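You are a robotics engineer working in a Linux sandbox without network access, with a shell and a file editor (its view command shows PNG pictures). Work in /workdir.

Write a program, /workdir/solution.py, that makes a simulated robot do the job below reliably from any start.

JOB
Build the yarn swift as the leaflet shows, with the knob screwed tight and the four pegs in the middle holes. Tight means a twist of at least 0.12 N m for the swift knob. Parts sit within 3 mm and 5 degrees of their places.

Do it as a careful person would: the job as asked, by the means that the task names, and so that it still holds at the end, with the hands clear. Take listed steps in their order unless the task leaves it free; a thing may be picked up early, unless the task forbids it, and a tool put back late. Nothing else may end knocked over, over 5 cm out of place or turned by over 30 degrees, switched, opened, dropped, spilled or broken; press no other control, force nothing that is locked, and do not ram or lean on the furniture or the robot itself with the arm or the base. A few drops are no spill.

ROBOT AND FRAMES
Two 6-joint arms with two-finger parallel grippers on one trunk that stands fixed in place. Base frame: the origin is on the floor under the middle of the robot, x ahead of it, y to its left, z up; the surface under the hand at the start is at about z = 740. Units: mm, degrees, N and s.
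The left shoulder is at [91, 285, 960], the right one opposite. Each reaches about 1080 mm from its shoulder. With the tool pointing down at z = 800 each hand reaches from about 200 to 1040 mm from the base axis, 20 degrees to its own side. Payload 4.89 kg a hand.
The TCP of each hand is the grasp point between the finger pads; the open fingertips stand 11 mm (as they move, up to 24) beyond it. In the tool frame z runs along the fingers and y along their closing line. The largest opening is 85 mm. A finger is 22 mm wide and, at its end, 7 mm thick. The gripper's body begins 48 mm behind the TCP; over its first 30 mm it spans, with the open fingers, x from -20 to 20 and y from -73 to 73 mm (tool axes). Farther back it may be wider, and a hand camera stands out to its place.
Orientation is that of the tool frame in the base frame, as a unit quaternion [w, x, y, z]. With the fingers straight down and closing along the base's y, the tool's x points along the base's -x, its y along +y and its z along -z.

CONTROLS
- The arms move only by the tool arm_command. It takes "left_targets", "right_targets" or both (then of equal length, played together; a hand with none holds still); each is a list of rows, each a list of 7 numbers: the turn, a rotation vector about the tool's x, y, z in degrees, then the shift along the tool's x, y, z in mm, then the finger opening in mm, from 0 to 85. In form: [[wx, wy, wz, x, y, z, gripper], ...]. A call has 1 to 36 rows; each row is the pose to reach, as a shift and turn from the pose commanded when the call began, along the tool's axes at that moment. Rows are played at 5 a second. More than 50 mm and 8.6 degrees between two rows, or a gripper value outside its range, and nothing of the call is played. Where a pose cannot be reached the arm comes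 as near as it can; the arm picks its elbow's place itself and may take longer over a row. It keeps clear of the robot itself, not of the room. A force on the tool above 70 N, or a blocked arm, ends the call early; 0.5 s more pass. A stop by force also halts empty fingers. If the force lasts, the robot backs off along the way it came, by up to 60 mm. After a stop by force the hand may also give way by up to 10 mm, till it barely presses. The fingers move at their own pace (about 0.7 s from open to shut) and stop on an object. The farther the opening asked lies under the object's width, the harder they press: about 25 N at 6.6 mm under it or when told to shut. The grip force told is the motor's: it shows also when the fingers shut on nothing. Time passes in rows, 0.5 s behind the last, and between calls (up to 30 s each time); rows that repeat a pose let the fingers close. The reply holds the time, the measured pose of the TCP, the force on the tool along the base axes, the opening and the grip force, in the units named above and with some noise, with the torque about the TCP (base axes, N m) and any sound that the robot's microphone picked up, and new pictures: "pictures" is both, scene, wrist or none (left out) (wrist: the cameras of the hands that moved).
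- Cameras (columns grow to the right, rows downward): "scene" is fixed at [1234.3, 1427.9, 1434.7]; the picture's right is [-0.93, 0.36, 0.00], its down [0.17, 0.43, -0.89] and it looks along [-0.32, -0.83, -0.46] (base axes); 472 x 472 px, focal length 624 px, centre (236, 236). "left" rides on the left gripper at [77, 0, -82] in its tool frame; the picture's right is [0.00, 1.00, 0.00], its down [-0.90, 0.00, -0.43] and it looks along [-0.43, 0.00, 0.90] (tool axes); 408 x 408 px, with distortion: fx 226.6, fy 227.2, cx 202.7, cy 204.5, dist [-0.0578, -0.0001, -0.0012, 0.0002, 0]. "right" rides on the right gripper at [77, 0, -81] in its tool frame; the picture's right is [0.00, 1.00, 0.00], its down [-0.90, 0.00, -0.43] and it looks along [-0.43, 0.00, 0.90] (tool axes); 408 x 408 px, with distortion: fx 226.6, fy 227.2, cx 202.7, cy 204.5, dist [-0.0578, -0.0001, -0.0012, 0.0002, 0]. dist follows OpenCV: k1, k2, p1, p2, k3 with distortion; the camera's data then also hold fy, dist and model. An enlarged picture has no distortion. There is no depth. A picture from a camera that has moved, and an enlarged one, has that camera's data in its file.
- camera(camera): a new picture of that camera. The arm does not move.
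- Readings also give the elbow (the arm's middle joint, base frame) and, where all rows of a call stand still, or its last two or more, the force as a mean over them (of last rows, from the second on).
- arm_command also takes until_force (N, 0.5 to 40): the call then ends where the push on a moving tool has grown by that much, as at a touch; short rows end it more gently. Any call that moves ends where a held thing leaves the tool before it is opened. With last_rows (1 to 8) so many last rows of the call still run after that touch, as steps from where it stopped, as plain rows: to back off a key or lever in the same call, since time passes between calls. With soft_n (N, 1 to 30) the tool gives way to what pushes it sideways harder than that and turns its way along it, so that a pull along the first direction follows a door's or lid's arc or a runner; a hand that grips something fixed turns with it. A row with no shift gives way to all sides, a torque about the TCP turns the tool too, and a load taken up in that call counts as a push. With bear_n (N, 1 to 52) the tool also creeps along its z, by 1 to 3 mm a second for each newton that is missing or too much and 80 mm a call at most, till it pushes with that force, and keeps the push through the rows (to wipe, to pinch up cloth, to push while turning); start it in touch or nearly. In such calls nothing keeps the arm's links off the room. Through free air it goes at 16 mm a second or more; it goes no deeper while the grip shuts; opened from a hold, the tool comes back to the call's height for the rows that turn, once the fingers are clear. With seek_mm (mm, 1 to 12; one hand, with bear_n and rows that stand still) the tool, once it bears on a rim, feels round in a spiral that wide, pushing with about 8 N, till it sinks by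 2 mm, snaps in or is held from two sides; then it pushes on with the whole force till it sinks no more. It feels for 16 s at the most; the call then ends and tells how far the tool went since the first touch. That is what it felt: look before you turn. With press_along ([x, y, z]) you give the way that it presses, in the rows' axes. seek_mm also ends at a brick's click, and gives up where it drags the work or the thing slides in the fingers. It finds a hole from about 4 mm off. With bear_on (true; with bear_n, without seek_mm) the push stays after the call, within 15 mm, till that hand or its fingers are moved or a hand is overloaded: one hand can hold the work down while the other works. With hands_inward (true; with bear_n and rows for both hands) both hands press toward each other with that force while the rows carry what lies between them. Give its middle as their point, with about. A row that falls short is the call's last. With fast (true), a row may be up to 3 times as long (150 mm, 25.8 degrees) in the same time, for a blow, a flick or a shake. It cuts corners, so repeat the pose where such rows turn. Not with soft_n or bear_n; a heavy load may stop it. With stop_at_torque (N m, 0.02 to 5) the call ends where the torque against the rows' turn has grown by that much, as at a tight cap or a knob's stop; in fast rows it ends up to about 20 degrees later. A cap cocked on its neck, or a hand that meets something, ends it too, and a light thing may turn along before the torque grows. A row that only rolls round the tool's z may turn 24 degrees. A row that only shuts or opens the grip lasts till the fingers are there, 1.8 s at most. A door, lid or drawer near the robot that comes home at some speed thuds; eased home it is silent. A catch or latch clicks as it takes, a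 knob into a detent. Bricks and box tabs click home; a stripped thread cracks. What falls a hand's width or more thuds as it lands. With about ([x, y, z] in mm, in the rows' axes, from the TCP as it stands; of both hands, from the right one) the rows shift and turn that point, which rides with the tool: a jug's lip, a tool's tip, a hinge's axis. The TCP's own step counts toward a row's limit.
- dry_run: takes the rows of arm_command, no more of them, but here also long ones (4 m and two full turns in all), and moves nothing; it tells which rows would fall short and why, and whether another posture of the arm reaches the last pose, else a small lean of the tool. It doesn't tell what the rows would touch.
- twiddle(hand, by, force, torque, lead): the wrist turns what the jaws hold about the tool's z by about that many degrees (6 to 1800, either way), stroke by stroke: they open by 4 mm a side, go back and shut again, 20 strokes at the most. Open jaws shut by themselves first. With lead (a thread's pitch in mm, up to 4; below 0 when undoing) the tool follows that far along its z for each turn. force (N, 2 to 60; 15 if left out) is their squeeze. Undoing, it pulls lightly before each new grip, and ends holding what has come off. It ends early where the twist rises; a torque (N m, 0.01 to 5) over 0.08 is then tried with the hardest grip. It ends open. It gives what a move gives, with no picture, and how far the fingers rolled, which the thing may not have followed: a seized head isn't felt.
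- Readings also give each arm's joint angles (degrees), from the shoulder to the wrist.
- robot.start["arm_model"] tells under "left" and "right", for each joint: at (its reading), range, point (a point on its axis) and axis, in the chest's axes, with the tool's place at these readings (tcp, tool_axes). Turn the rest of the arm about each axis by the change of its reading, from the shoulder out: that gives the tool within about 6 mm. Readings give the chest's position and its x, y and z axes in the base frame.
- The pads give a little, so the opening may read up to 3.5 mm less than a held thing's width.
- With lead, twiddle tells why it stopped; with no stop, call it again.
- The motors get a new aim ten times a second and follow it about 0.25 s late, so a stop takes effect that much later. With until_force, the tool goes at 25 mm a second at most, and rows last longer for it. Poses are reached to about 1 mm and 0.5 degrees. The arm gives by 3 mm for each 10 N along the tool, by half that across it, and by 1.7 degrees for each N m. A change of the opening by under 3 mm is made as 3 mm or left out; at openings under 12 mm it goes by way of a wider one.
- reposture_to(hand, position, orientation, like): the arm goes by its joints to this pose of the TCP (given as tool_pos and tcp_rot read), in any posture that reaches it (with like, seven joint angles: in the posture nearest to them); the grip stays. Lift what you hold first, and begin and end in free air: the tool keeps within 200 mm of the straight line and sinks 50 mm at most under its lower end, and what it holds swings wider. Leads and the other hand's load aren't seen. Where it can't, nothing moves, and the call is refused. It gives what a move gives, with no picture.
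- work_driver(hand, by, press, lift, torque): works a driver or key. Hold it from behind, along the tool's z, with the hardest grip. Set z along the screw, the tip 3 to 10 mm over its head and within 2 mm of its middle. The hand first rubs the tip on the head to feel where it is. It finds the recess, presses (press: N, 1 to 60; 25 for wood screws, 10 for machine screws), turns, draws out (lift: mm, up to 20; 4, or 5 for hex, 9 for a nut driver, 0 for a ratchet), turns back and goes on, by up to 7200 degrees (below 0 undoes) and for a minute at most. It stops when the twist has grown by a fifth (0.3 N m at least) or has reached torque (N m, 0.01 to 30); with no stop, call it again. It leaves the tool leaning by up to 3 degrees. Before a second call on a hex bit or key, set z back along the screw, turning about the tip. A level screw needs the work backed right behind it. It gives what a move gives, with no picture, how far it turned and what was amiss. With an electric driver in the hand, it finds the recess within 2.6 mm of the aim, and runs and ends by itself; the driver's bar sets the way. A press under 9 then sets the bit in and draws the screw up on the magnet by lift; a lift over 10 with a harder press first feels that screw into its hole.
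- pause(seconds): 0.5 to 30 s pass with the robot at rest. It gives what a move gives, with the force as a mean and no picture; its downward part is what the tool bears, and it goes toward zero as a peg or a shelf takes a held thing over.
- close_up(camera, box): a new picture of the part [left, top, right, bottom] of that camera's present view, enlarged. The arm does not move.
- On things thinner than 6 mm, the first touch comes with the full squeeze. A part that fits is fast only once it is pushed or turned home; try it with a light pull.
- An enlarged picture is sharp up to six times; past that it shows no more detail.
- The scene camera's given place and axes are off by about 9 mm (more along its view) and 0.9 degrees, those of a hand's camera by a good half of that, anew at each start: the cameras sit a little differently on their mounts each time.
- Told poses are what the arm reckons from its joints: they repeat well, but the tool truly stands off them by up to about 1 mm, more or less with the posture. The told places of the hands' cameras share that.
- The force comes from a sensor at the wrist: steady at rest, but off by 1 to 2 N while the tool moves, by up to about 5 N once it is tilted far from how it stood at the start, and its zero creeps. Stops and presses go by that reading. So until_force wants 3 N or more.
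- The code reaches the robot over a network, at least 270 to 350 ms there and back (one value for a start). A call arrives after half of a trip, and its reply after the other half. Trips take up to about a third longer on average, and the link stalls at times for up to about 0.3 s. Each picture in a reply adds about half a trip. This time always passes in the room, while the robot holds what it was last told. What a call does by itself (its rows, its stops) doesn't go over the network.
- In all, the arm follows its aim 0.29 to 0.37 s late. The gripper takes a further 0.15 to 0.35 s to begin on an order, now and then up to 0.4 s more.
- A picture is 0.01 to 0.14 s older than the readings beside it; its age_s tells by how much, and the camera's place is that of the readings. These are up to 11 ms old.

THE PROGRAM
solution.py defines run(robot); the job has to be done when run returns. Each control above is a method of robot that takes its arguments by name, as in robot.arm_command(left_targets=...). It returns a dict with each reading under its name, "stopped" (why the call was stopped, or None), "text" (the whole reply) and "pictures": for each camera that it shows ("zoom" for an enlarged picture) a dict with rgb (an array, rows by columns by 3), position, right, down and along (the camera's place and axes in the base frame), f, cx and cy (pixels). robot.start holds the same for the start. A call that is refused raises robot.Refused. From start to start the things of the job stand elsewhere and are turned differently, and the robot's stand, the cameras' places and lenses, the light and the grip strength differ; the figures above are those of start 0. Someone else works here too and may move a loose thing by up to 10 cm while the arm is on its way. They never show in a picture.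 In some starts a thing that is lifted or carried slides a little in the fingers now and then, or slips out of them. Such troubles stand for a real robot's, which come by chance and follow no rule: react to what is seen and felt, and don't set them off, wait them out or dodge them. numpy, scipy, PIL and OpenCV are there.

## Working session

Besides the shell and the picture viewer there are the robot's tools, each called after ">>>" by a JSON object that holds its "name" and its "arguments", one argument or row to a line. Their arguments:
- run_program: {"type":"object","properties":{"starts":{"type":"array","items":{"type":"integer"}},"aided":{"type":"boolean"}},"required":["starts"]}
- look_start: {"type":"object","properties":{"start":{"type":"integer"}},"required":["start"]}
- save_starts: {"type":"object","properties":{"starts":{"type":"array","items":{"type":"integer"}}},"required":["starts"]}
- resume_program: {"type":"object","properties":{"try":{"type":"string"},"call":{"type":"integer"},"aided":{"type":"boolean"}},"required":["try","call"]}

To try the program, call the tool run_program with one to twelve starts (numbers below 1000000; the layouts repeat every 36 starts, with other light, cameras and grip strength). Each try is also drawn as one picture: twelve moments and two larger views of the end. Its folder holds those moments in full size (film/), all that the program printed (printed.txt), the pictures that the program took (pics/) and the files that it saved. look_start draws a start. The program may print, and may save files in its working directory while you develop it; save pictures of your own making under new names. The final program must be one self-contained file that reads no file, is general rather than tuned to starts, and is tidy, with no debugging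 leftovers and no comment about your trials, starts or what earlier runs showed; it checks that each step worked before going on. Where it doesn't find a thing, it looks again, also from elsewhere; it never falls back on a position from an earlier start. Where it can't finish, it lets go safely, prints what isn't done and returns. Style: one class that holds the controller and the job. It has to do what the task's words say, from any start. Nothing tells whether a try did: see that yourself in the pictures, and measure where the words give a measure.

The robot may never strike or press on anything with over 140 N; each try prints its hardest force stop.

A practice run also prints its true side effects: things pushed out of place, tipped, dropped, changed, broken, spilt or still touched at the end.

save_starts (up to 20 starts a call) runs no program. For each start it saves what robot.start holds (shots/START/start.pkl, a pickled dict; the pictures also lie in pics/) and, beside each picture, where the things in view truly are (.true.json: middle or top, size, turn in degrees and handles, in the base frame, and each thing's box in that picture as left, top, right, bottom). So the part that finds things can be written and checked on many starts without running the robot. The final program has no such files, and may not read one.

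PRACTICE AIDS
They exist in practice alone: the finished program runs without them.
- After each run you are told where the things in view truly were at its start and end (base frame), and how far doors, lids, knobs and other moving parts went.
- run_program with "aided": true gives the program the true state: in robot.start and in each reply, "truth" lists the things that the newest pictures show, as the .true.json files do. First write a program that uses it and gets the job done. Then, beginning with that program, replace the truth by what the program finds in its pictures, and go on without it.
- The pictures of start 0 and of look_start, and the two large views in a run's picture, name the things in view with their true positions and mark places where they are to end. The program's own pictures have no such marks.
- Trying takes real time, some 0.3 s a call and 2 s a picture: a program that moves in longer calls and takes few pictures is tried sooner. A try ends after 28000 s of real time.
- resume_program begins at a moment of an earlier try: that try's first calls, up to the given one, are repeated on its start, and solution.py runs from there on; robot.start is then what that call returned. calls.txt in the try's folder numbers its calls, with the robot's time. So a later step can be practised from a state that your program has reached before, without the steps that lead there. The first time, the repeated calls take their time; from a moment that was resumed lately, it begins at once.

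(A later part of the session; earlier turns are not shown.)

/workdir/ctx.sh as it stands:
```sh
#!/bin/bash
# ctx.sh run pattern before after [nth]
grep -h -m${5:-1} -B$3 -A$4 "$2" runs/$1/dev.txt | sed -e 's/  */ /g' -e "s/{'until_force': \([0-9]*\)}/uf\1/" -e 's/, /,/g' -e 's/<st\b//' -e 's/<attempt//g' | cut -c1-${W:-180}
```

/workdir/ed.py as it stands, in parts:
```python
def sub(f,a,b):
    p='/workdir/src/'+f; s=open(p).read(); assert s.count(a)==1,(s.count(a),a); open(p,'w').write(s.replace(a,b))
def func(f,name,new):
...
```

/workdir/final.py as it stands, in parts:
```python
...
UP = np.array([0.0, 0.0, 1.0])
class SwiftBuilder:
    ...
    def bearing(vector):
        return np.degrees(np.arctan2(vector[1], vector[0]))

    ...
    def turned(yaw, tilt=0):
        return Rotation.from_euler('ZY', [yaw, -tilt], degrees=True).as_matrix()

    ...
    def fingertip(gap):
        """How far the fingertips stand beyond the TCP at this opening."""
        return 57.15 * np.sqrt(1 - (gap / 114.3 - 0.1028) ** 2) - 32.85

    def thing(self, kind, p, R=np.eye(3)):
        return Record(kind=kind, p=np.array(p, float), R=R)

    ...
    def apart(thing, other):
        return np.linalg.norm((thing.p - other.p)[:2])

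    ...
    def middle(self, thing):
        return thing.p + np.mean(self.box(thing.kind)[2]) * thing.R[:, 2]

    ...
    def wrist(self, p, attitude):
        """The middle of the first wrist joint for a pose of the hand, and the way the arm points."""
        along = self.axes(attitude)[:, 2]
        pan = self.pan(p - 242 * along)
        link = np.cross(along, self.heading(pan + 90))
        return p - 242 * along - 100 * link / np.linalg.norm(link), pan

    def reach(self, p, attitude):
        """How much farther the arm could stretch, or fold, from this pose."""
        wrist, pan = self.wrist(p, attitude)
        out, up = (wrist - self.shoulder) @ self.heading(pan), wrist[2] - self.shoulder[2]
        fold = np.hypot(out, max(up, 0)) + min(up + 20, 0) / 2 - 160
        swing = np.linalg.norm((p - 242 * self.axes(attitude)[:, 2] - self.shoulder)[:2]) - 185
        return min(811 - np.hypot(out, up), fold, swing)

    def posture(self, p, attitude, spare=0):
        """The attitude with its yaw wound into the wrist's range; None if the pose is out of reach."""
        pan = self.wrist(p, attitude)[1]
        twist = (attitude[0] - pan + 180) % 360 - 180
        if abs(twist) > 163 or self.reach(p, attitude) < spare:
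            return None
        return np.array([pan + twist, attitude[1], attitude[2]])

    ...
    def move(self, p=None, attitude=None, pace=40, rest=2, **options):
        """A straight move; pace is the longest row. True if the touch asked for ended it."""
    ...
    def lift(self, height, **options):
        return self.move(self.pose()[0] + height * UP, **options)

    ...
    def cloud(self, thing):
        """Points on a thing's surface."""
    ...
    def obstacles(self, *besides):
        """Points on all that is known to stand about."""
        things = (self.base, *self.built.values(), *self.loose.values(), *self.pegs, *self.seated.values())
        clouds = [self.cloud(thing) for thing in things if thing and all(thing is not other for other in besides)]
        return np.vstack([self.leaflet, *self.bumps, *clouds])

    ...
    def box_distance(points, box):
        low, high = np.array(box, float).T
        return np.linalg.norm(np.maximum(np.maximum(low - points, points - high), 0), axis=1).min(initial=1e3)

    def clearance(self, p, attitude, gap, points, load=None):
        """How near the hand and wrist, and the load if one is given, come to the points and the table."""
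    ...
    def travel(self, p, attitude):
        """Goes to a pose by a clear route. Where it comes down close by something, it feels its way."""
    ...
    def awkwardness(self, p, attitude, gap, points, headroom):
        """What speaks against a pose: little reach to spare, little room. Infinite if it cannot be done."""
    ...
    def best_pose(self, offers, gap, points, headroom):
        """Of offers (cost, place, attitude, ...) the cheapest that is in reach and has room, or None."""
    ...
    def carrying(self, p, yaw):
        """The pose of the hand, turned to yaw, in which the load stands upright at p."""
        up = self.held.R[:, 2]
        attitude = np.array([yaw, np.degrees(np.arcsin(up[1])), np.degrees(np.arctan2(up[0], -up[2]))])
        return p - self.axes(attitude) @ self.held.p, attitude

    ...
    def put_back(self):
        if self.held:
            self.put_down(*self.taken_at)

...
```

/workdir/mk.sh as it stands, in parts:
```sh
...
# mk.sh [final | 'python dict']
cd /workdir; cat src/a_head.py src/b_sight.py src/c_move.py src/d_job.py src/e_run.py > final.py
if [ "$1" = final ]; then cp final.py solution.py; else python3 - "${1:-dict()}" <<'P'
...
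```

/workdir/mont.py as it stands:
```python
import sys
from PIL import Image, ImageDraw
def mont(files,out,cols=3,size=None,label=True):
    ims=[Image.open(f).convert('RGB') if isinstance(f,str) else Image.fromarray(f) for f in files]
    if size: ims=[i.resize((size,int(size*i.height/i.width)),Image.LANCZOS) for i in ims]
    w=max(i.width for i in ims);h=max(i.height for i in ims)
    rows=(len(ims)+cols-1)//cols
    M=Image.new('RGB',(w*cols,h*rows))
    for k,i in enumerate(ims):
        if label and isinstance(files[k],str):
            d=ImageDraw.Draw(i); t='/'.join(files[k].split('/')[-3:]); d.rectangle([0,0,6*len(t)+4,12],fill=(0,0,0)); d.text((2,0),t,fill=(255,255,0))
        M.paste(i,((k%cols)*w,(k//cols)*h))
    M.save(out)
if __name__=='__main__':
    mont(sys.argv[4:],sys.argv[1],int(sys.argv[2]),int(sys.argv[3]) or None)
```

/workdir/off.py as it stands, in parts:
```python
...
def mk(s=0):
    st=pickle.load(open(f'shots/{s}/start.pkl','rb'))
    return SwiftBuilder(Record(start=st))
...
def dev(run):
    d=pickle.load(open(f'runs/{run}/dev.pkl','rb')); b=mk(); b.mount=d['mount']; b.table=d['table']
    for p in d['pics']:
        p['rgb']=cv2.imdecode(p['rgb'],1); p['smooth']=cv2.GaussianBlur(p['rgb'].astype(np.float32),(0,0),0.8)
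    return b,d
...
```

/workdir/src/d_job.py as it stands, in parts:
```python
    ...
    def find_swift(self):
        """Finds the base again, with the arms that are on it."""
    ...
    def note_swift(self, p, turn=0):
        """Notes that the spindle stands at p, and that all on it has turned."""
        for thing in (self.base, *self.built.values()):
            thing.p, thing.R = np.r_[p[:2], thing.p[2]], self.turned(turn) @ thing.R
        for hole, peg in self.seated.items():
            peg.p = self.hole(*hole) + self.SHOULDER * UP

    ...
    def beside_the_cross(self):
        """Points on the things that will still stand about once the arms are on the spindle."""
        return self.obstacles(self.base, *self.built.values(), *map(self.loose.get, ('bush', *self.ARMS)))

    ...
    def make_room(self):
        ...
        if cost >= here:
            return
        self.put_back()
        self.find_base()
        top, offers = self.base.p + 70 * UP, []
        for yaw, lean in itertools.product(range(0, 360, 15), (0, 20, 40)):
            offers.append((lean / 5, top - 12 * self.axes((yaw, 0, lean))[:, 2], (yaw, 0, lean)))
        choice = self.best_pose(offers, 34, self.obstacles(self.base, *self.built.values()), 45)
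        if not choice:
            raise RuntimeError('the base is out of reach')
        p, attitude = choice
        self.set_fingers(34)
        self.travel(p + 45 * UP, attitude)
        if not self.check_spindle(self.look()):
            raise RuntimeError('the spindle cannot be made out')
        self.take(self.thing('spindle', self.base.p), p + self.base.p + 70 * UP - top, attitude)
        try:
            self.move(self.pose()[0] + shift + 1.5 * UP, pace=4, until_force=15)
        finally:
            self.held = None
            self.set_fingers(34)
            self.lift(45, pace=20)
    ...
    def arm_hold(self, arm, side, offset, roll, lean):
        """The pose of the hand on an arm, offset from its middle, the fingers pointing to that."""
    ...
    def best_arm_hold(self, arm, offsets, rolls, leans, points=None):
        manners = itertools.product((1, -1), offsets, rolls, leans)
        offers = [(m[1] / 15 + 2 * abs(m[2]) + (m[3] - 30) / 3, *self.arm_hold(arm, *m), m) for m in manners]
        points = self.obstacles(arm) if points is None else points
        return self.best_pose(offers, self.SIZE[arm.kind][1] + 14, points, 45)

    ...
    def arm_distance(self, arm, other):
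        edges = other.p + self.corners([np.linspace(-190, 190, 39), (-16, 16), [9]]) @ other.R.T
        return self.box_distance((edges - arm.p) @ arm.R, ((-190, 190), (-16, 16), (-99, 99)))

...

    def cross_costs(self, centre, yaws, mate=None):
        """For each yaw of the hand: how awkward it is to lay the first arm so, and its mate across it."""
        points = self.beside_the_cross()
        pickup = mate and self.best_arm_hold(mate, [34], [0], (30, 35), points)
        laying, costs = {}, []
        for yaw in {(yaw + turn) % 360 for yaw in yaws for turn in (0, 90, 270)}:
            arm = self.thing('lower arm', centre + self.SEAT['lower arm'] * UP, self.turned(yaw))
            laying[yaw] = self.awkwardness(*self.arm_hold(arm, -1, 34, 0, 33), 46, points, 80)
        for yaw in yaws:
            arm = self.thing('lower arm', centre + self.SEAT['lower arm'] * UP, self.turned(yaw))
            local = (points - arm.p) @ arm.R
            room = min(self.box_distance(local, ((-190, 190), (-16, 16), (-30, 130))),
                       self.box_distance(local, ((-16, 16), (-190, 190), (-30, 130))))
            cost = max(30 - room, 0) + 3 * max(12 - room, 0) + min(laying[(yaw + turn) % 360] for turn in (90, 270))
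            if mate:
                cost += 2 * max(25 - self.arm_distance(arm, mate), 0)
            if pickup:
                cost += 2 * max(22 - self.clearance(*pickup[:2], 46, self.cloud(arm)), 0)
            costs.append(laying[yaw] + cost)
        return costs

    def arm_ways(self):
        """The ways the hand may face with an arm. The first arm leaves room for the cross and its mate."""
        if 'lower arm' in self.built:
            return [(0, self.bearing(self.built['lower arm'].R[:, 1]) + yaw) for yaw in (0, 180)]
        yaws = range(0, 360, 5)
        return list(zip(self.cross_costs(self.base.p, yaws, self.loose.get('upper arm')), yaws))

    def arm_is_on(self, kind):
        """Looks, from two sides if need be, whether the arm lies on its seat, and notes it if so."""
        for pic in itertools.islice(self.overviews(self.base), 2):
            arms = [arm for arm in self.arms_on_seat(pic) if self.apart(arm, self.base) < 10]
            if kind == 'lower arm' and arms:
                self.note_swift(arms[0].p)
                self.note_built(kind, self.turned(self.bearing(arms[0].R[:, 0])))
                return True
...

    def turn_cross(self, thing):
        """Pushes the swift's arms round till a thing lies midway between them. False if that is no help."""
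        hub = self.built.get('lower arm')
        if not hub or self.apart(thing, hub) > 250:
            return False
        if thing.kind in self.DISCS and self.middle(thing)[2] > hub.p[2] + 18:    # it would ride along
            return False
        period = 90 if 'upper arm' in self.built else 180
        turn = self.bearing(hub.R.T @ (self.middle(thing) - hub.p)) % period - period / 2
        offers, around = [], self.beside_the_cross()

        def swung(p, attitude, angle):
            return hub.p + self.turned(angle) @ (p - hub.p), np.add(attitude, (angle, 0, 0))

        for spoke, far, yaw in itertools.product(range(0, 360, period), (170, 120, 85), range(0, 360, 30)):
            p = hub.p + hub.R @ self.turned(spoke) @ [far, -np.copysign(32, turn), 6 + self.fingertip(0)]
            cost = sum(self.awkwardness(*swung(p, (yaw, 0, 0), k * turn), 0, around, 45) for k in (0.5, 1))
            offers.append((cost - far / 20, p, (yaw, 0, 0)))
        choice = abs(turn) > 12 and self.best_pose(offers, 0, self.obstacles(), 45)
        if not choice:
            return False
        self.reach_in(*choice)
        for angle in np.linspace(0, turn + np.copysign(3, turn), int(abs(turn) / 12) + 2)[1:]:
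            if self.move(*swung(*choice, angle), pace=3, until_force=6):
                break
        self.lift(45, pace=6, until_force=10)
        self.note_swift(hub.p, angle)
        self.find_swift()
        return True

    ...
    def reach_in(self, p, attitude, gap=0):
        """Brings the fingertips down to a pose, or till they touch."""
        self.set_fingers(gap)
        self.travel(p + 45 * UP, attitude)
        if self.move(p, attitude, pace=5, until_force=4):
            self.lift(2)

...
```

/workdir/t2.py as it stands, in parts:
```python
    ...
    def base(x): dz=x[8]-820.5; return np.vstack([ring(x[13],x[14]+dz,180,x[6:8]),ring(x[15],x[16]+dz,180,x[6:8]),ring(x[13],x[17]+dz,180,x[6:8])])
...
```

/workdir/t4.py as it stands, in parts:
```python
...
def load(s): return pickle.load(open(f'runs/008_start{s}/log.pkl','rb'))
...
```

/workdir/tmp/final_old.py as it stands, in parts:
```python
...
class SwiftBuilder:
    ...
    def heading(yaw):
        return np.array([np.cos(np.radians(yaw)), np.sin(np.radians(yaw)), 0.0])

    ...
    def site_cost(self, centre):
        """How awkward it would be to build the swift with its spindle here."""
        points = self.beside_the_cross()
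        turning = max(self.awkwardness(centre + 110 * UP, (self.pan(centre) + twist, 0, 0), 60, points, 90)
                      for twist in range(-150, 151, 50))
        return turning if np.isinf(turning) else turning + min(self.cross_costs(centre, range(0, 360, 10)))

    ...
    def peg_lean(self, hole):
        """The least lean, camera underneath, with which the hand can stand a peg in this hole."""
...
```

>>> {"name": "run_program", "arguments": {
  "starts": [219,225,226,227,228,229],
  "aided": true
}}

```text
start 219: the program ran to its end; ended at 432 s after 209 calls; force stops 0; side effects: none; picture: runs/067_start219/film.png
truly, at the start (base frame, mm): swift base middle [840.0, 234.0, 780.0], turned -113.0 degrees; nylon bush middle [623.0, 170.0, 767.0], turned -148.0 degrees; swift arm middle [1113.0, 487.0, 758.0], turned -53.0 degrees; swift arm middle [1059.0, 446.0, 758.0], turned -53.0 degrees; brass collar middle [567.0, 135.0, 764.0], turned -148.0 degrees; swift peg middle [666.0, 115.0, 810.0], turned -148.0 degrees; swift peg middle [651.0, 52.0, 810.0], turned -148.0 degrees; swift peg middle [588.0, 65.0, 810.0], turned -148.0 degrees; swift peg middle [573.0, 3.0, 810.0], turned -148.0 degrees; swift knob middle [516.0, 103.0, 771.0], turned -148.0 degrees; swift peg board middle [599.0, 90.0, 750.0], turned -148.0 degrees
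truly, at the end (base frame, mm): swift base middle [841.0, 234.0, 780.0], turned -113.0 degrees; nylon bush middle [841.0, 234.0, 779.0], turned -145.0 degrees; swift arm middle [840.0, 234.0, 795.0], turned -70.0 degrees; swift arm middle [840.0, 234.0, 795.0], turned 20.0 degrees; brass collar middle [840.0, 234.0, 808.0], turned -110.0 degrees; swift peg middle [666.0, 114.0, 810.0], turned -147.0 degrees; swift peg middle [651.0, 52.0, 810.0], turned -148.0 degrees; swift peg middle [588.0, 65.0, 810.0], turned -148.0 degrees; swift peg middle [573.0, 3.0, 810.0], turned -148.0 degrees; swift knob middle [516.0, 103.0, 771.0], turned -148.0 degrees; swift peg board middle [599.0, 90.0, 750.0], turned -148.0 degrees
bush on the spindle: the bush is no longer where it was
The swift is built.

start 225: the program ran to its end; ended at 404 s after 192 calls; force stops 0; side effects: none; picture: runs/067_start225/film.png
truly, at the start (base frame, mm): swift base middle [814.0, 444.0, 780.0], turned -143.0 degrees; nylon bush middle [513.0, 290.0, 767.0], turned -139.0 degrees; swift arm middle [1019.0, 611.0, 758.0], turned -59.0 degrees; swift arm middle [961.0, 575.0, 758.0], turned -59.0 degrees; brass collar middle [463.0, 248.0, 764.0], turned -139.0 degrees; swift peg middle [564.0, 242.0, 810.0], turned -139.0 degrees; swift peg middle [558.0, 178.0, 810.0], turned -139.0 degrees; swift peg middle [494.0, 182.0, 810.0], turned -139.0 degrees; swift peg middle [489.0, 118.0, 810.0], turned -139.0 degrees; swift knob middle [418.0, 209.0, 771.0], turned -139.0 degrees; swift peg board middle [502.0, 208.0, 750.0], turned -139.0 degrees
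truly, at the end (base frame, mm): swift base middle [814.0, 444.0, 780.0], turned -143.0 degrees; nylon bush middle [814.0, 443.0, 779.0], turned -145.0 degrees; swift arm middle [814.0, 444.0, 795.0], turned -54.0 degrees; swift arm middle [814.0, 444.0, 795.0], turned 36.0 degrees; brass collar middle [814.0, 443.0, 808.0], turned 176.0 degrees; swift peg middle [564.0, 242.0, 810.0], turned -139.0 degrees; swift peg middle [558.0, 178.0, 810.0], turned -139.0 degrees; swift peg middle [494.0, 182.0, 810.0], turned -139.0 degrees; swift peg middle [489.0, 118.0, 810.0], turned -139.0 degrees; swift knob middle [418.0, 209.0, 771.0], turned -139.0 degrees; swift peg board middle [502.0, 208.0, 750.0], turned -139.0 degrees
The swift is built.

start 226: the program ran to its end; ended at 391 s after 184 calls; force stops 0; side effects: none; picture: runs/067_start226/film.png
truly, at the start (base frame, mm): swift base middle [809.0, 308.0, 780.0], turned -120.0 degrees; nylon bush middle [552.0, 204.0, 767.0], turned -155.0 degrees; swift arm middle [1062.0, 546.0, 758.0], turned -64.0 degrees; swift arm middle [1001.0, 516.0, 758.0], turned -64.0 degrees; brass collar middle [492.0, 176.0, 764.0], turned -155.0 degrees; swift peg middle [588.0, 144.0, 810.0], turned -155.0 degrees; swift peg middle [565.0, 83.0, 810.0], turned -155.0 degrees; swift peg middle [504.0, 104.0, 810.0], turned -155.0 degrees; swift peg middle [482.0, 44.0, 810.0], turned -155.0 degrees; swift knob middle [438.0, 150.0, 771.0], turned -155.0 degrees; swift peg board middle [519.0, 128.0, 750.0], turned -155.0 degrees
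truly, at the end (base frame, mm): swift base middle [810.0, 310.0, 780.0], turned -119.0 degrees; nylon bush middle [810.0, 310.0, 779.0], turned -153.0 degrees; swift arm middle [810.0, 310.0, 795.0], turned -60.0 degrees; swift arm middle [809.0, 310.0, 795.0], turned 30.0 degrees; brass collar middle [810.0, 310.0, 808.0], turned 165.0 degrees; swift peg middle [588.0, 144.0, 810.0], turned -155.0 degrees; swift peg middle [565.0, 83.0, 810.0], turned -155.0 degrees; swift peg middle [504.0, 104.0, 810.0], turned -155.0 degrees; swift peg middle [482.0, 44.0, 810.0], turned -155.0 degrees; swift knob middle [438.0, 150.0, 771.0], turned -155.0 degrees; swift peg board middle [519.0, 128.0, 750.0], turned -155.0 degrees
The swift is built.

start 227: the program ran to its end; ended at 401 s after 198 calls; force stops 0; side effects: none; picture: runs/067_start227/film.png
truly, at the start (base frame, mm): swift base middle [867.0, 250.0, 780.0], turned -139.0 degrees; nylon bush middle [588.0, 166.0, 767.0], turned -142.0 degrees; swift arm middle [1114.0, 498.0, 758.0], turned -51.0 degrees; swift arm middle [1061.0, 455.0, 758.0], turned -51.0 degrees; brass collar middle [536.0, 126.0, 764.0], turned -142.0 degrees; swift peg middle [636.0, 115.0, 810.0], turned -142.0 degrees; swift peg middle [628.0, 52.0, 810.0], turned -142.0 degrees; swift peg middle [564.0, 59.0, 810.0], turned -142.0 degrees; swift peg middle [555.0, -5.0, 810.0], turned -142.0 degrees; swift knob middle [488.0, 89.0, 771.0], turned -142.0 degrees; swift peg board middle [573.0, 85.0, 750.0], turned -142.0 degrees
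truly, at the end (base frame, mm): swift base middle [865.0, 248.0, 780.0], turned -140.0 degrees; nylon bush middle [865.0, 249.0, 779.0], turned -138.0 degrees; swift arm middle [865.0, 248.0, 795.0], turned -50.0 degrees; swift arm middle [865.0, 248.0, 795.0], turned 39.0 degrees; brass collar middle [864.0, 248.0, 808.0], turned 177.0 degrees; swift peg middle [636.0, 115.0, 810.0], turned -142.0 degrees; swift peg middle [628.0, 52.0, 810.0], turned -142.0 degrees; swift peg middle [564.0, 59.0, 810.0], turned -142.0 degrees; swift peg middle [555.0, -5.0, 810.0], turned -142.0 degrees; swift knob middle [488.0, 89.0, 771.0], turned -142.0 degrees; swift peg board middle [573.0, 85.0, 750.0], turned -142.0 degrees
The swift is built.

start 228: the program ran to its end; ended at 433 s after 191 calls; force stops 0; side effects: none; picture: runs/067_start228/film.png
truly, at the start (base frame, mm): swift base middle [821.0, 422.0, 780.0], turned -115.0 degrees; nylon bush middle [456.0, 314.0, 767.0], turned -121.0 degrees; swift arm middle [1014.0, 625.0, 758.0], turned -45.0 degrees; swift arm middle [966.0, 577.0, 758.0], turned -45.0 degrees; brass collar middle [422.0, 257.0, 764.0], turned -121.0 degrees; swift peg middle [520.0, 284.0, 810.0], turned -121.0 degrees; swift peg middle [535.0, 222.0, 810.0], turned -121.0 degrees; swift peg middle [472.0, 205.0, 810.0], turned -121.0 degrees; swift peg middle [487.0, 142.0, 810.0], turned -121.0 degrees; swift knob middle [391.0, 206.0, 771.0], turned -121.0 degrees; swift peg board middle [471.0, 233.0, 750.0], turned -121.0 degrees
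truly, at the end (base frame, mm): swift base middle [817.0, 424.0, 780.0], turned -115.0 degrees; nylon bush middle [817.0, 424.0, 779.0], turned -122.0 degrees; swift arm middle [817.0, 423.0, 795.0], turned -66.0 degrees; swift arm middle [966.0, 579.0, 758.0], turned -45.0 degrees; brass collar middle [422.0, 257.0, 764.0], turned -121.0 degrees; swift peg middle [520.0, 284.0, 810.0], turned -121.0 degrees; swift peg middle [535.0, 222.0, 810.0], turned -121.0 degrees; swift peg middle [472.0, 205.0, 810.0], turned -121.0 degrees; swift peg middle [487.0, 142.0, 810.0], turned -121.0 degrees; swift knob middle [391.0, 206.0, 771.0], turned -121.0 degrees; swift peg board middle [471.0, 233.0, 750.0], turned -121.0 degrees
lower arm on the spindle: the lower arm has left the fingers
upper arm crosswise: the hand cannot get over the spindle
upper arm crosswise: the hand cannot get over the spindle
upper arm crosswise: the hand cannot get over the spindle
upper arm crosswise: the hand cannot get over the spindle
upper arm crosswise: the hand cannot get over the spindle
upper arm crosswise: the hand cannot get over the spindle
upper arm crosswise: the hand cannot get over the spindle
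upper arm crosswise: the hand cannot get over the spindle
not done: upper arm crosswise; collar on the spindle; knob screwed tight; peg 1 in a middle hole; peg 2 in a middle hole; peg 3 in a middle hole; peg 4 in a middle hole

start 229: the program ran to its end; ended at 452 s after 213 calls; force stops 0; side effects: none; picture: runs/067_start229/film.png
truly, at the start (base frame, mm): swift base middle [817.0, 294.0, 780.0], turned -142.0 degrees; nylon bush middle [566.0, 216.0, 767.0], turned -155.0 degrees; swift arm middle [1041.0, 549.0, 758.0], turned -51.0 degrees; swift arm middle [988.0, 506.0, 758.0], turned -51.0 degrees; brass collar middle [506.0, 188.0, 764.0], turned -155.0 degrees; swift peg middle [602.0, 156.0, 810.0], turned -155.0 degrees; swift peg middle [580.0, 96.0, 810.0], turned -155.0 degrees; swift peg middle [519.0, 117.0, 810.0], turned -155.0 degrees; swift peg middle [497.0, 56.0, 810.0], turned -155.0 degrees; swift knob middle [452.0, 162.0, 771.0], turned -155.0 degrees; swift peg board middle [533.0, 140.0, 750.0], turned -155.0 degrees
truly, at the end (base frame, mm): swift base middle [817.0, 294.0, 780.0], turned -142.0 degrees; nylon bush middle [817.0, 294.0, 779.0], turned -155.0 degrees; swift arm middle [817.0, 294.0, 795.0], turned -63.0 degrees; swift arm middle [818.0, 294.0, 795.0], turned 27.0 degrees; brass collar middle [817.0, 294.0, 808.0], turned 162.0 degrees; swift peg middle [602.0, 156.0, 810.0], turned -155.0 degrees; swift peg middle [580.0, 96.0, 810.0], turned -155.0 degrees; swift peg middle [519.0, 117.0, 810.0], turned -155.0 degrees; swift peg middle [497.0, 56.0, 810.0], turned -155.0 degrees; swift knob middle [452.0, 162.0, 771.0], turned -155.0 degrees; swift peg board middle [533.0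, 140.0, 750.0], turned -155.0 degrees
The swift is built.
```

```bash
cd /workdir; export OMP_NUM_THREADS=1 OPENBLAS_NUM_THREADS=1; W=170 ./ctx.sh 067_start228 'has left the fingers' 8 45; W=170 ./ctx.sh 067_start228 'cannot get over' 14 2
```

```text
 148.7 cmd travel<take_arm<fetch_arm [980.9,656.7,820.3] [135. 0. 30.] g 46.3 F [0.7,0.7,1.1] 
 148.7 fit#173 take_arm [(28,'lower arm')] m1.00 n4 [1014. 624.9 748.2] d [ 0.9 1.1 -1. ] [0. 0. 0.1]
 150.9 cmd settle<take<take [982.8,656.7,820.5] [135. 0. 30.] g 46.3 F [0.6,0.2,1.3] 
 154.3 cmd take<take<take_arm [983.3,656.5,776.0] [135. -0. 30.] g 46.3 F [0.7,0.2,1.1] uf5 
 156.3 cmd set_fingers<take<take [983.3,656.6,776.1] [135. -0. 30.] g 31.9 F [0.8,0.1,1.3] 
 160.5 pause [983.2,656.5,815.9] 0.0 None []
 162.9 pause [983.2,656.5,815.9] 0.0 None []
 162.9 cmd fetch_arm<fit_arm<build [983.2,656.5,815.9] [135. -0. 30.] g 0.0 F [0.6,0.0,0.8] 
 162.9 !!!!! RuntimeError('the lower arm has left the fingers')
 165.1 cmd set_fingers<draw_back<build [983.2,656.5,815.9] [135. -0. 30.] g 30.0 F [0.4,-0.1,0.9] 
 169.5 cmd draw_back<build<run [983.3,656.5,870.1] [135. -0. 30.] g 30.0 F [0.3,-0.2,0.7] uf10 
 172.8 cmd travel<look_down<overviews [725.7,486.1,1012.7] [145. -0. 25.] g 30.0 F [0.4,-0.3,0.8] 
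 175.0 cmd set_fingers<look_down<overviews [725.8,486.2,1012.6] [145. -0. 25.] g 85.2 F [0.4,-0.2,0.9] 
 177.4 cmd travel<look_down<overviews [724.7,486.3,1013.6] [145. -0. 25.] g 85.2 F [0.4,0.0,0.6] 
 183.5 cmd travel<look_down<overviews [739.6,390.1,1031.9] [-17. 0. 25.] g 85.2 F [-0.5,-0.8,0.9] 
 187.9 cmd travel<look_down<overviews [749.8,327.2,1043.8] [-125. -0. 25.] g 85.2 F [-1.1,-0.2,0.5] 
 187.9 site_cost 0.2 [816. 423. 740.]
 190.2 cmd travel<look_down<overviews [700.3,333.7,1043.0] [-125. -0. 25.] g 85.2 F [-0.8,-0.4,0.4] 
 195.4 cmd travel<look_down<overviews [795.8,523.8,1025.5] [39. -0. 25.] g 85.2 F [0.7,-0.1,0.3] 
 199.5 cmd travel<look_down<overviews [864.3,658.8,1013.0] [155. 0. 25.] g 85.2 F [-0.1,0.2,0.8] 
 201.3 cmd travel<look_down<overviews [913.3,671.4,1013.3] [155. 0. 25.] g 85.2 F [-0.3,-0.5,0.9] 
 205.7 cmd set_fingers<take_arm<fetch_arm [913.7,671.2,1013.1] [155. 0. 25.] g 46.3 F [0.0,-0.2,0.8] 
 208.4 cmd travel<take_arm<fetch_arm [981.1,656.9,821.7] [136. -0. 30.] g 46.3 F [0.5,0.1,1.2] 
 208.4 fit#182 take_arm [(35,'lower arm')] m1.00 n4 [1013.6 625.2 748.3] d [ 0.8 1.4 -0.9] [0. 0. 0.]
 210.8 cmd settle<take<take [982.1,655.6,821.5] [135. 0. 30.] g 46.3 F [0.2,0.3,1.1] 
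 212.4 cmd settle<take<take [982.0,656.9,821.5] [136. -0. 30.] g 46.3 F [0.6,0.6,1.3] 
 215.9 cmd take<take<take_arm [981.7,655.9,776.6] [136. 0. 30.] g 46.3 F [0.5,0.0,1.2] uf5 
 218.2 cmd set_fingers<take<take [982.1,655.8,775.8] [136. 0. 30.] g 31.9 F [0.0,-0.8,1.4] 
 220.2 cmd fetch_arm<fit_arm<build [982.3,655.7,815.6] [136. 0. 30.] g 31.9 F [0.6,0.3,-0.6] load [1013.6 625. 788.8] 
 223.6 cmd travel<line_up<fit_arm [768.8,451.4,891.1] [115. -0. 30.] g 31.9 F [1.3,-0.1,0.3] load [787.4 411.6 864.5] 
 223.6 fit#183 check_load [(36,'lower arm')] m0.96 n2 [787.6 412. 863.7] d [-0.4 0.3 -0.8] [-0. 3.1 -0.1]
 223.6 fit#184 check_spindle [(36,'base')] m1.00 n1 [816.8 423.7 740.1] d [0.9 0.4 0. ] [0. 0. 0.]
 223.6 fit#185 check_spindle [(37,'spindle')] m0.97 n1 [817.2 423.2 740.1] d [ 0.5 -0.5 0. ] [0. 0. 0.]
 226.6 cmd line_up<fit_arm<build [798.1,464.0,860.6] [115. 0. 33.] g 31.9 F [0.8,0.4,-0.1] load [817.2 423.3 835.4] 
 228.2 cmd settle<line_up<fit_arm [798.1,463.9,848.3] [115. 0. 33.] g 31.9 F [1.1,0.3,-0.6] load [817.3 423. 823.6] 
 229.8 cmd slide_on<fit_arm<build [797.0,462.9,847.8] [115. 0. 33.] g 31.9 F [0.9,-0.3,-0.1] load [816.2 422. 823.1] 
 231.4 cmd slide_on<slide_on<fit_arm [797.2,463.2,846.1] [115. -0. 33.] g 31.9 F [1.6,1.7,0.8] uf4 TOUCH load [816.5 422.3 821.4] 
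 233.3 cmd slide_on<slide_on<fit_arm [797.0,463.8,844.7] [115. -0. 33.] g 31.9 F [1.8,2.7,-0.7] uf8 TOUCH load [816.7 423.2 819.9] 
 242.1 pause [798.1,465.6,812.0] 31.9 None []
 242.1 cmd slide_on<slide_on<fit_arm [798.1,465.6,812.0] [114. 1. 35.] g 31.9 F [1.3,-0.2,1.8] {'bear_n': 6,'seek_mm': 3} load [816.9 423.5 788.9] 
 243.7 cmd slide_on<slide_on<fit_arm [798.0,464.7,814.0] [114. -0. 33.] g 31.9 F [0.6,-0.2,-0.2] uf8 load [816.7 423.8 788.9] 
 245.7 cmd slide_on<slide_on<fit_arm [798.1,464.8,813.0] [114. -0. 33.] g 31.9 F [0.9,0.2,1.5] uf8 TOUCH load [816.8 423.7 788.2] 
 247.7 cmd set_fingers<release<slide_on [798.1,464.8,813.0] [114. -0. 33.] g 46.3 F [0.5,0.4,1.0] 
 249.8 cmd release<slide_on<slide_on [798.0,464.8,857.3] [114. -0. 33.] g 46.3 F [0.8,0.3,0.5] 
 252.6 cmd travel<look_down<overviews [725.1,486.3,1013.1] [145. -0. 25.] g 46.3 F [0.3,0.2,0.5] 
 254.9 cmd set_fingers<look_down<overviews [725.3,486.1,1014.2] [145. -0. 25.] g 85.2 F [0.6,0.1,1.2] 
 254.9 ===== upper arm crosswise
 258.4 cmd travel<look_down<overviews [865.1,627.2,1012.3] [153. 0. 25.] g 85.2 F [0.2,-0.3,0.9] 
 262.0 cmd set_fingers<take_arm<fetch_arm [865.0,627.1,1012.3] [153. 0. 25.] g 46.3 F [0.2,-0.5,1.0] 
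 264.6 cmd travel<take_arm<fetch_arm [933.1,609.7,820.7] [135. 0. 30.] g 46.3 F [0.3,0.1,1.3] 
 264.6 fit#191 take_arm [(41,'upper arm')] m1.00 n4 [965.8 577. 748. ] d [ 1.2 0.8 -1.1] [0. 0. 0.1]
 266.9 cmd settle<take<take [934.8,608.5,820.7] [134. -0. 30.] g 46.3 F [0.4,0.2,1.2] 
 270.3 cmd take<take<take_arm [934.7,608.6,776.0] [135. 0. 30.] g 46.3 F [0.2,0.1,1.2] uf5 
 272.4 cmd set_fingers<take<take [934.7,608.6,776.1] [135. 0. 30.] g 31.9 F [0.1,0.2,1.1] 
 245.7 cmd slide_on<slide_on<fit_arm [798.1,464.8,813.0] [114. -0. 33.] g 31.9 F [0.9,0.2,1.5] uf8 TOUCH load [816.8 423.7 788.2] 
 247.7 cmd set_fingers<release<slide_on [798.1,464.8,813.0] [114. -0. 33.] g 46.3 F [0.5,0.4,1.0] 
 249.8 cmd release<slide_on<slide_on [798.0,464.8,857.3] [114. -0. 33.] g 46.3 F [0.8,0.3,0.5] 
 252.6 cmd travel<look_down<overviews [725.1,486.3,1013.1] [145. -0. 25.] g 46.3 F [0.3,0.2,0.5] 
 254.9 cmd set_fingers<look_down<overviews [725.3,486.1,1014.2] [145. -0. 25.] g 85.2 F [0.6,0.1,1.2] 
 254.9 ===== upper arm crosswise
 258.4 cmd travel<look_down<overviews [865.1,627.2,1012.3] [153. 0. 25.] g 85.2 F [0.2,-0.3,0.9] 
 262.0 cmd set_fingers<take_arm<fetch_arm [865.0,627.1,1012.3] [153. 0. 25.] g 46.3 F [0.2,-0.5,1.0] 
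 264.6 cmd travel<take_arm<fetch_arm [933.1,609.7,820.7] [135. 0. 30.] g 46.3 F [0.3,0.1,1.3] 
 264.6 fit#191 take_arm [(41,'upper arm')] m1.00 n4 [965.8 577. 748. ] d [ 1.2 0.8 -1.1] [0. 0. 0.1]
 266.9 cmd settle<take<take [934.8,608.5,820.7] [134. -0. 30.] g 46.3 F [0.4,0.2,1.2] 
 270.3 cmd take<take<take_arm [934.7,608.6,776.0] [135. 0. 30.] g 46.3 F [0.2,0.1,1.2] uf5 
 272.4 cmd set_fingers<take<take [934.7,608.6,776.1] [135. 0. 30.] g 31.9 F [0.1,0.2,1.1] 
 274.4 cmd fetch_arm<fit_arm<build [934.9,608.0,816.0] [135. 0. 30.] g 31.9 F [0.3,0.2,-0.5] load [965.9 576.4 788.9] 
 274.4 !!!!! RuntimeError('the hand cannot get over the spindle')
 278.8 cmd draw_back<build<run [934.4,608.6,870.2] [135. 0. 30.] g 31.9 F [0.9,0.3,-0.7] uf10 load [965.4 577. 843.1] 
 278.8 !!!!! RuntimeError('the hand cannot get over the spindle')
```

```bash
cd /workdir; export OMP_NUM_THREADS=1 OPENBLAS_NUM_THREADS=1; cat > t91.py <<'E'
from off import *
b,d=dev('067_start228'); b.shoulder=d['shoulder']
s=[s for s in d['snaps'] if s['step']==3 and s['state']['held']][0]; b.__dict__.update(s['state'])
print({k:v.p.round() for k,v in b.loose.items()},len(b.leaflet),[p.p.round() for p in b.pegs])
tip=b.base.p+80*UP; pts=b.obstacles(b.base)
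for c,yaw in b.arm_ways():
    p,a=b.carrying(tip-15*UP,yaw); print(p.round(),a.round(),b.posture(p,a),b.wrist(p,a),b.reach(p,a),b.reach(p+60*UP,a),b.clearance(p,a,32,pts),b.clearance(p,a,32,b.leaflet))
s=[s for s in d['snaps'] if s['step']==2][-1]; b.__dict__.update(s['state']); b.loose['upper arm']=b.thing('upper arm',[966,577,749],b.turned(135)); b.loose.pop('lower arm',None)
y=range(0,360,5); print({k:round(v,1) for k,v in zip(y,b.cross_costs(b.base.p,y,b.loose['upper arm'])) if v<200})
pts=b.beside_the_cross()
for yaw in range(0,360,10):
    arm=b.thing('lower arm',b.base.p+46*UP,b.turned(yaw)); p,a=b.arm_hold(arm,-1,34,0,33); print(yaw,a.round(),round(b.wrist(p,a)[1]),round(b.reach(p,a)),round(b.clearance(p,a,46,pts)),round(b.awkwardness(p,a,46,pts,80),1))
E
python3 t91.py
```

```text
{'collar': array([421., 258., 760.]), 'knob': array([390., 206., 760.])} 224 [array([534., 222., 865.]), array([471., 205., 865.]), array([518., 284., 865.]), array([486., 143., 865.])]
[776. 405. 832.] [-156.    0.   30.] None (array([577.80337247, 346.32475066, 993.06451675]), np.float64(6.759661629127475)) 304.4752114175681 297.05924129517314 15.000843245384452 115.87340446790205
[857. 441. 832.] [24.  0. 30.] None (array([ 883.12274176,  470.68560931, 1090.95351675]), np.float64(12.883374711413902)) -13.098559107372239 -24.734920374480907 15.000843245384438 115.87340446790205
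{50: np.float64(85.4), 55: np.float64(101.3), 60: np.float64(99.4), 65: np.float64(92.8), 70: np.float64(73.6), 75: np.float64(51.9), 80: np.float64(42.7), 85: np.float64(30.0), 115: np.float64(0.0), 120: np.float64(7.4), 125: np.float64(11.4), 130: np.float64(13.2), 135: np.float64(19.3), 140: np.float64(19.7), 145: np.float64(24.1), 150: np.float64(24.8), 155: np.float64(26.3), 160: np.float64(16.8), 165: np.float64(9.2), 170: np.float64(0.6), 175: np.float64(0.0), 205: np.float64(22.5), 210: np.float64(37.2), 215: np.float64(46.4), 220: np.float64(48.8), 225: np.float64(55.5), 230: np.float64(85.4), 235: np.float64(101.3), 240: np.float64(99.4), 245: np.float64(92.8), 250: np.float64(73.6), 255: np.float64(51.9), 260: np.float64(42.7), 265: np.float64(30.0), 295: np.float64(0.0), 300: np.float64(7.4), 305: np.float64(11.4), 310: np.float64(13.2), 315: np.float64(19.3)}
0 [ 0.  0. 33.] 8 -37 94 inf
10 [10.  0. 33.] 10 -35 94 inf
20 [20.  0. 33.] 12 -29 94 inf
30 [30.  0. 33.] 14 -17 94 inf
40 [40.  0. 33.] 16 -1 94 inf
50 [50.  0. 33.] 18 20 94 0.0
60 [60.  0. 33.] 19 44 94 0.0
70 [70.  0. 33.] 21 72 94 0.0
80 [80.  0. 33.] 22 103 94 0.0
90 [90.  0. 33.] 23 136 94 0.0
100 [100.   0.  33.] 24 170 94 0.0
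110 [110.   0.  33.] 25 203 94 0.0
120 [120.   0.  33.] 24 235 94 0.0
130 [130.   0.  33.] 24 263 94 0.0
140 [140.   0.  33.] 23 288 94 0.0
150 [150.   0.  33.] 21 307 94 0.0
160 [160.   0.  33.] 19 321 94 0.0
170 [170.   0.  33.] 17 322 94 0.0
180 [180.   0.  33.] 14 320 85 inf
190 [190.   0.  33.] 11 324 66 inf
200 [200.   0.  33.] 8 317 54 inf
210 [210.   0.  33.] 5 302 51 0.0
220 [220.   0.  33.] 2 283 57 0.0
230 [230.   0.  33.] 0 260 71 0.0
240 [240.   0.  33.] -1 234 91 0.0
250 [250.   0.  33.] -2 205 94 0.0
260 [260.   0.  33.] -3 175 94 0.0
270 [270.   0.  33.] -3 143 94 0.0
280 [280.   0.  33.] -3 111 94 0.0
290 [290.   0.  33.] -2 81 94 0.0
300 [300.   0.  33.] -1 52 94 0.0
310 [310.   0.  33.] 0 27 94 0.0
320 [320.   0.  33.] 2 5 94 inf
330 [330.   0.  33.] 3 -13 94 inf
340 [340.   0.  33.] 5 -26 94 inf
350 [350.   0.  33.] 7 -34 94 inf
```

```bash
cd /workdir; export OMP_NUM_THREADS=1 OPENBLAS_NUM_THREADS=1; cat > t92.py <<'E'
import glob,pickle,numpy as np,os
n=0
for f in sorted(glob.glob('runs/0*/dev.pkl')):
    try: d=pickle.load(open(f,'rb')); S=d['snaps']
    except Exception: continue
    n+=1; txt=open(f[:-3]+'txt').read().split('\n')
    for a,b in zip(S,S[1:]):
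        A,B=a['state']['base'],b['state']['base']
        if A and B and np.linalg.norm((A.p-B.p)[:2])>12:
            own=any('make_room' in l and 'until_force\': 15' in l and a['t']<=float(l.split()[0])<=b['t'] for l in txt if l.strip())
            print(f[5:-8],'step',a['step'],'own' if own else 'OTHER',A.p[:2].round(),(B.p-A.p)[:2].round(),round(np.linalg.norm((B.p-d['shoulder'])[:2])))
print(n)
E
python3 t92.py
```

```text
026_start12 step 0 OTHER [823. 416.] [-60.  64.] 705
027_start0 step 0 OTHER [820. 265.] [  6. -62.] 796
027_start2 step 1 own [868. 372.] [-77. -45.] 738
027_start3 step 0 OTHER [846. 230.] [44. 76.] 838
027_start4 step 1 own [833. 257.] [107.  62.] 886
029_start14 step 0 OTHER [818. 275.] [ 58. -16.] 832
029_start6 step 1 own [899. 272.] [-16.  32.] 831
032_start37 step 0 OTHER [867. 254.] [ 49. -38.] 879
032_start37 step 1 own [915. 216.] [-31.  53.] 838
033_start42 step 1 own [899. 273.] [ 2. 39.] 849
034_start42 step 0 OTHER [902. 273.] [-53.  87.] 791
034_start46 step 0 OTHER [805. 309.] [-68. -50.] 696
036_start42 step 1 own [899. 273.] [ 2. 39.] 848
036_start48 step 0 OTHER [818. 422.] [ 35. -73.] 796
036_start48 step 1 own [853. 349.] [-63.  -1.] 733
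040_start74 step 0 OTHER [868. 371.] [ 64. -22.] 875
040_start74 step 1 own [932. 349.] [ 0. 37.] 874
040_start76 step 0 OTHER [832. 263.] [ 54. -66.] 855
046_start78 step 1 own [899. 273.] [21. 35.] 867
048_start114 step 1 own [899. 273.] [ 2. 38.] 848
052_start115 step 0 OTHER [837. 266.] [-85.  56.] 699
059_start150 step 1 own [899. 273.] [21. 34.] 867
061_start127 step 1 own [948. 238.] [-33.  54.] 865
062_start186 step 1 own [899. 271.] [20. 34.] 866
066_start222 step 1 own [899. 272.] [20. 34.] 867
167
```

```bash
cd /workdir; python3 - <<'E'
from ed import *
func('d_job.py','cross_costs','''
    def cross_costs(self, centre, yaws, mate=None):
        """For each yaw of the hand: how awkward it is to lay the first arm so, and its mate across it.

        The first arm may come to lie a little off that yaw.
        """
        points = self.beside_the_cross()
        pickup = mate and self.best_arm_hold(mate, [34], [0], (30, 35), points)
        laying, costs = {}, []
        for yaw in {(yaw + turn) % 360 for yaw in yaws for turn in (0, 85, 95, 265, 275)}:
            arm = self.thing('lower arm', centre + self.SEAT['lower arm'] * UP, self.turned(yaw))
            laying[yaw] = self.awkwardness(*self.arm_hold(arm, -1, 34, 0, 33), 46, points, 80)
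        for yaw in yaws:
            arm = self.thing('lower arm', centre + self.SEAT['lower arm'] * UP, self.turned(yaw))
            local = (points - arm.p) @ arm.R
            room = min(self.box_distance(local, ((-190, 190), (-16, 16), (-30, 130))),
                       self.box_distance(local, ((-16, 16), (-190, 190), (-30, 130))))
            cost = max(30 - room, 0) + 3 * max(12 - room, 0)
            cost += min(laying[(yaw + turn - 5) % 360] + laying[(yaw + turn + 5) % 360] for turn in (90, 270)) / 2
            if mate:
                cost += 2 * max(25 - self.arm_distance(arm, mate), 0)
            if pickup:
                cost += 2 * max(22 - self.clearance(*pickup[:2], 46, self.cloud(arm)), 0)
            costs.append(laying[yaw] + cost)
        return costs

    def turn_for_mate(self):
        """Puts the upper arm back and pushes the lower one round to where the hand can lay that across it."""
        self.put_back()
        self.find_swift()
        yaws, now = np.arange(0, 360, 5), self.bearing(self.built['lower arm'].R[:, 0])
        turns = (yaws - now + 90) % 180 - 90
        costs = self.cross_costs(self.base.p, yaws, self.loose.get('upper arm')) + abs(turns) / 5
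        self.swing_arms(turns[np.argmin(np.where(abs(turns) > 8, costs, np.inf))])
''')
sub('d_job.py',"""            if not choice:
                raise RuntimeError('the hand cannot get over the spindle')
            p, attitude = choice
            self.travel(p + (hover + 15)""","""            if not choice:
                if self.held.kind == 'upper arm':
                    self.turn_for_mate()
                raise RuntimeError('the hand cannot get over the spindle')
            p, attitude = choice
            self.travel(p + (hover + 15)""")
func('d_job.py','turn_cross','''
    def swing_arms(self, turn):
        """Pushes the swift's arms round by so much. False if the hand cannot get at them."""
        hub, offers, around = self.built['lower arm'], [], self.beside_the_cross()
        spokes = range(0, 360, 90 if 'upper arm' in self.built else 180)

        def swung(p, attitude, angle):
            return hub.p + self.turned(angle) @ (p - hub.p), np.add(attitude, (angle, 0, 0))

        for spoke, far, yaw in itertools.product(spokes, (170, 120, 85), range(0, 360, 30)):
            p = hub.p + hub.R @ self.turned(spoke) @ [far, -np.copysign(32, turn), 6 + self.fingertip(0)]
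            cost = sum(self.awkwardness(*swung(p, (yaw, 0, 0), k * turn), 0, around, 45) for k in (0.5, 1))
            offers.append((cost - far / 20, p, (yaw, 0, 0)))
        choice = self.best_pose(offers, 0, self.obstacles(), 45)
        if not choice:
            return False
        self.reach_in(*choice)
        for angle in np.linspace(0, turn + np.copysign(3, turn), int(abs(turn) / 12) + 2)[1:]:
            if self.move(*swung(*choice, angle), pace=3, until_force=6):
                break
        self.lift(45, pace=6, until_force=10)
        self.note_swift(hub.p, angle)
        self.find_swift()
        return True

    def turn_cross(self, thing):
        """Pushes the swift's arms round till a thing lies midway between them. False if that is no help."""
        hub = self.built.get('lower arm')
        if not hub or self.apart(thing, hub) > 250:
            return False
        if thing.kind in self.DISCS and self.middle(thing)[2] > hub.p[2] + 18:    # it would ride along
            return False
        period = 90 if 'upper arm' in self.built else 180
        turn = self.bearing(hub.R.T @ (self.middle(thing) - hub.p)) % period - period / 2
        return abs(turn) > 12 and self.swing_arms(turn)
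''')
E
./mk.sh "dict(resume=('067_start228', 254.9), last=4)"; grep -n " 25[45]\.[0-9] s" runs/067_start228/calls.txt;  grep -n " 25[5-8]\.[0-9] s" runs/067_start228/calls.txt
```

```text
snap 3 None 254.9 ['111 254.9 s arm_command\n'] 112
2253 final.py
111:111 254.9 s arm_command
112:112 255.2 s camera
112:112 255.2 s camera
113:113 258.4 s arm_command
114:114 258.7 s camera
```

>>> {"name": "resume_program", "arguments": {
  "try": "067_start228",
  "call": 112,
  "aided": true
}}

```text
start 228: the program ran to its end; ended at 472 s after 97 calls; force stops 0; side effects: none; picture: runs/068_start228/film.png
truly, at the start (base frame, mm): swift base middle [821.0, 422.0, 780.0], turned -115.0 degrees; nylon bush middle [456.0, 314.0, 767.0], turned -121.0 degrees; swift arm middle [1014.0, 625.0, 758.0], turned -45.0 degrees; swift arm middle [966.0, 577.0, 758.0], turned -45.0 degrees; brass collar middle [422.0, 257.0, 764.0], turned -121.0 degrees; swift peg middle [520.0, 284.0, 810.0], turned -121.0 degrees; swift peg middle [535.0, 222.0, 810.0], turned -121.0 degrees; swift peg middle [472.0, 205.0, 810.0], turned -121.0 degrees; swift peg middle [487.0, 142.0, 810.0], turned -121.0 degrees; swift knob middle [391.0, 206.0, 771.0], turned -121.0 degrees; swift peg board middle [471.0, 233.0, 750.0], turned -121.0 degrees
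truly, at the end (base frame, mm): swift base middle [817.0, 424.0, 780.0], turned -115.0 degrees; nylon bush middle [817.0, 424.0, 779.0], turned -101.0 degrees; swift arm middle [817.0, 423.0, 795.0], turned -8.0 degrees; swift arm middle [817.0, 423.0, 795.0], turned -98.0 degrees; brass collar middle [817.0, 424.0, 808.0], turned -143.0 degrees; swift peg middle [520.0, 284.0, 810.0], turned -121.0 degrees; swift peg middle [535.0, 222.0, 810.0], turned -121.0 degrees; swift peg middle [472.0, 205.0, 810.0], turned -121.0 degrees; swift peg middle [487.0, 142.0, 810.0], turned -121.0 degrees; swift knob middle [391.0, 206.0, 771.0], turned -121.0 degrees; swift peg board middle [471.0, 233.0, 750.0], turned -121.0 degrees
upper arm crosswise: the hand cannot get over the spindle
The swift is built.
```

```bash
cd /workdir; export OMP_NUM_THREADS=1 OPENBLAS_NUM_THREADS=1; cat > t93.py <<'E'
from off import *
import glob,copy
old={}; exec(open('tmp/final_old.py').read(),old)
seen={}
for r in sorted(glob.glob('runs/06[1236]_*')):
    s=int(r.split('start')[1])
    if s%36 in seen: continue
    d=pickle.load(open(r+'/dev.pkl','rb')); S=[x for x in d['snaps'] if x['step']==1]
    if not S: continue
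    seen[s%36]=1; b=mk(); b.shoulder=d['shoulder']; b.__dict__.update(copy.deepcopy(S[0]['state']))
    o=old['SwiftBuilder'](b.robot); o.__dict__.update(b.__dict__)
    far=np.linalg.norm((b.base.p-b.shoulder)[:2]); out=b.heading(b.bearing(b.base.p-b.shoulder))
    res=[round(o.site_cost(b.base.p),1),round(b.site_cost(b.base.p),1)]
    b.__dict__.update(copy.deepcopy([x for x in d['snaps'] if x['step']==6][0]['state'])); leans=[]
    for t in range(-60,61,15):
        try: leans.append(b.peg_lean(b.base.p+64*UP+135*b.heading(b.bearing(out)+t)))
        except RuntimeError: leans.append('X')
    print(s%36,round(far),res,leans)
b.leaflet=np.zeros((0,3)); b.pegs=[]; b.loose={}
for far in range(840,1000,15):
    p=b.shoulder*[1,1,0]+far*b.heading(-8)+740*UP; b.note_swift(p)
    try: l=b.peg_lean(p+64*UP+135*b.heading(-8))
    except RuntimeError: l='X'
    print(far,round(b.site_cost(p),1),l)
E
python3 t93.py
```

```text
19 907 [inf, inf] [-16, -24, -24, -30, -30, -30, -30, -24, -16]
12 761 [np.float64(0.0), np.float64(0.0)] [0, 0, -8, -8, -8, -8, -8, 0, 0]
13 768 [np.float64(0.0), np.float64(0.0)] [0, 0, -8, -8, -8, -8, -8, 0, 0]
14 776 [np.float64(0.0), np.float64(0.0)] [0, -8, -8, -8, -8, -8, -8, -8, 0]
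15 825 [np.float64(0.0), np.float64(0.0)] [-8, -16, -16, -24, -24, -24, -16, -16, -8]
16 816 [np.float64(0.0), np.float64(0.0)] [-8, -16, -16, -16, -24, -16, -16, -16, -8]
17 775 [np.float64(0.0), np.float64(0.0)] [0, 0, -8, -8, -8, -8, -8, 0, 0]
18 808 [np.float64(0.0), np.float64(0.0)] [-8, -8, -16, -16, -16, -16, -16, -8, -8]
0 787 [np.float64(0.0), np.float64(0.0)] [0, -8, -8, -16, -16, -16, -8, -8, 0]
1 825 [np.float64(0.0), np.float64(0.0)] [-8, -16, -16, -24, -24, -24, -16, -16, -8]
2 810 [np.float64(0.0), np.float64(0.0)] [-8, -8, -16, -16, -16, -16, -16, -8, -8]
3 802 [np.float64(0.0), np.float64(0.0)] [-8, -8, -16, -16, -16, -16, -16, -8, -8]
4 790 [np.float64(0.0), np.float64(0.0)] [0, -8, -8, -16, -16, -16, -8, -8, 0]
5 852 [np.float64(0.0), np.float64(0.0)] [-16, -24, -24, -24, -30, -24, -24, -24, -16]
6 852 [np.float64(44.7), np.float64(44.7)] [-16, -24, -24, -30, -30, -30, -30, -24, -16]
7 781 [np.float64(0.0), np.float64(0.0)] [0, -8, -8, -8, -16, -8, -8, -8, 0]
8 766 [np.float64(0.0), np.float64(0.0)] [0, 0, -8, -8, -8, -8, -8, 0, 0]Traceback (most recent call last):
  File "/workdir/t93.py", line 14, in <module>
    b.__dict__.update(copy.deepcopy([x for x in d['snaps'] if x['step']==6][0]['state'])); leans=[]
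                                    ~~~~~~~~~~~~~~~~~~~~~~~~~~~~~~~~~~~~~~~^^^
IndexError: list index out of range
```

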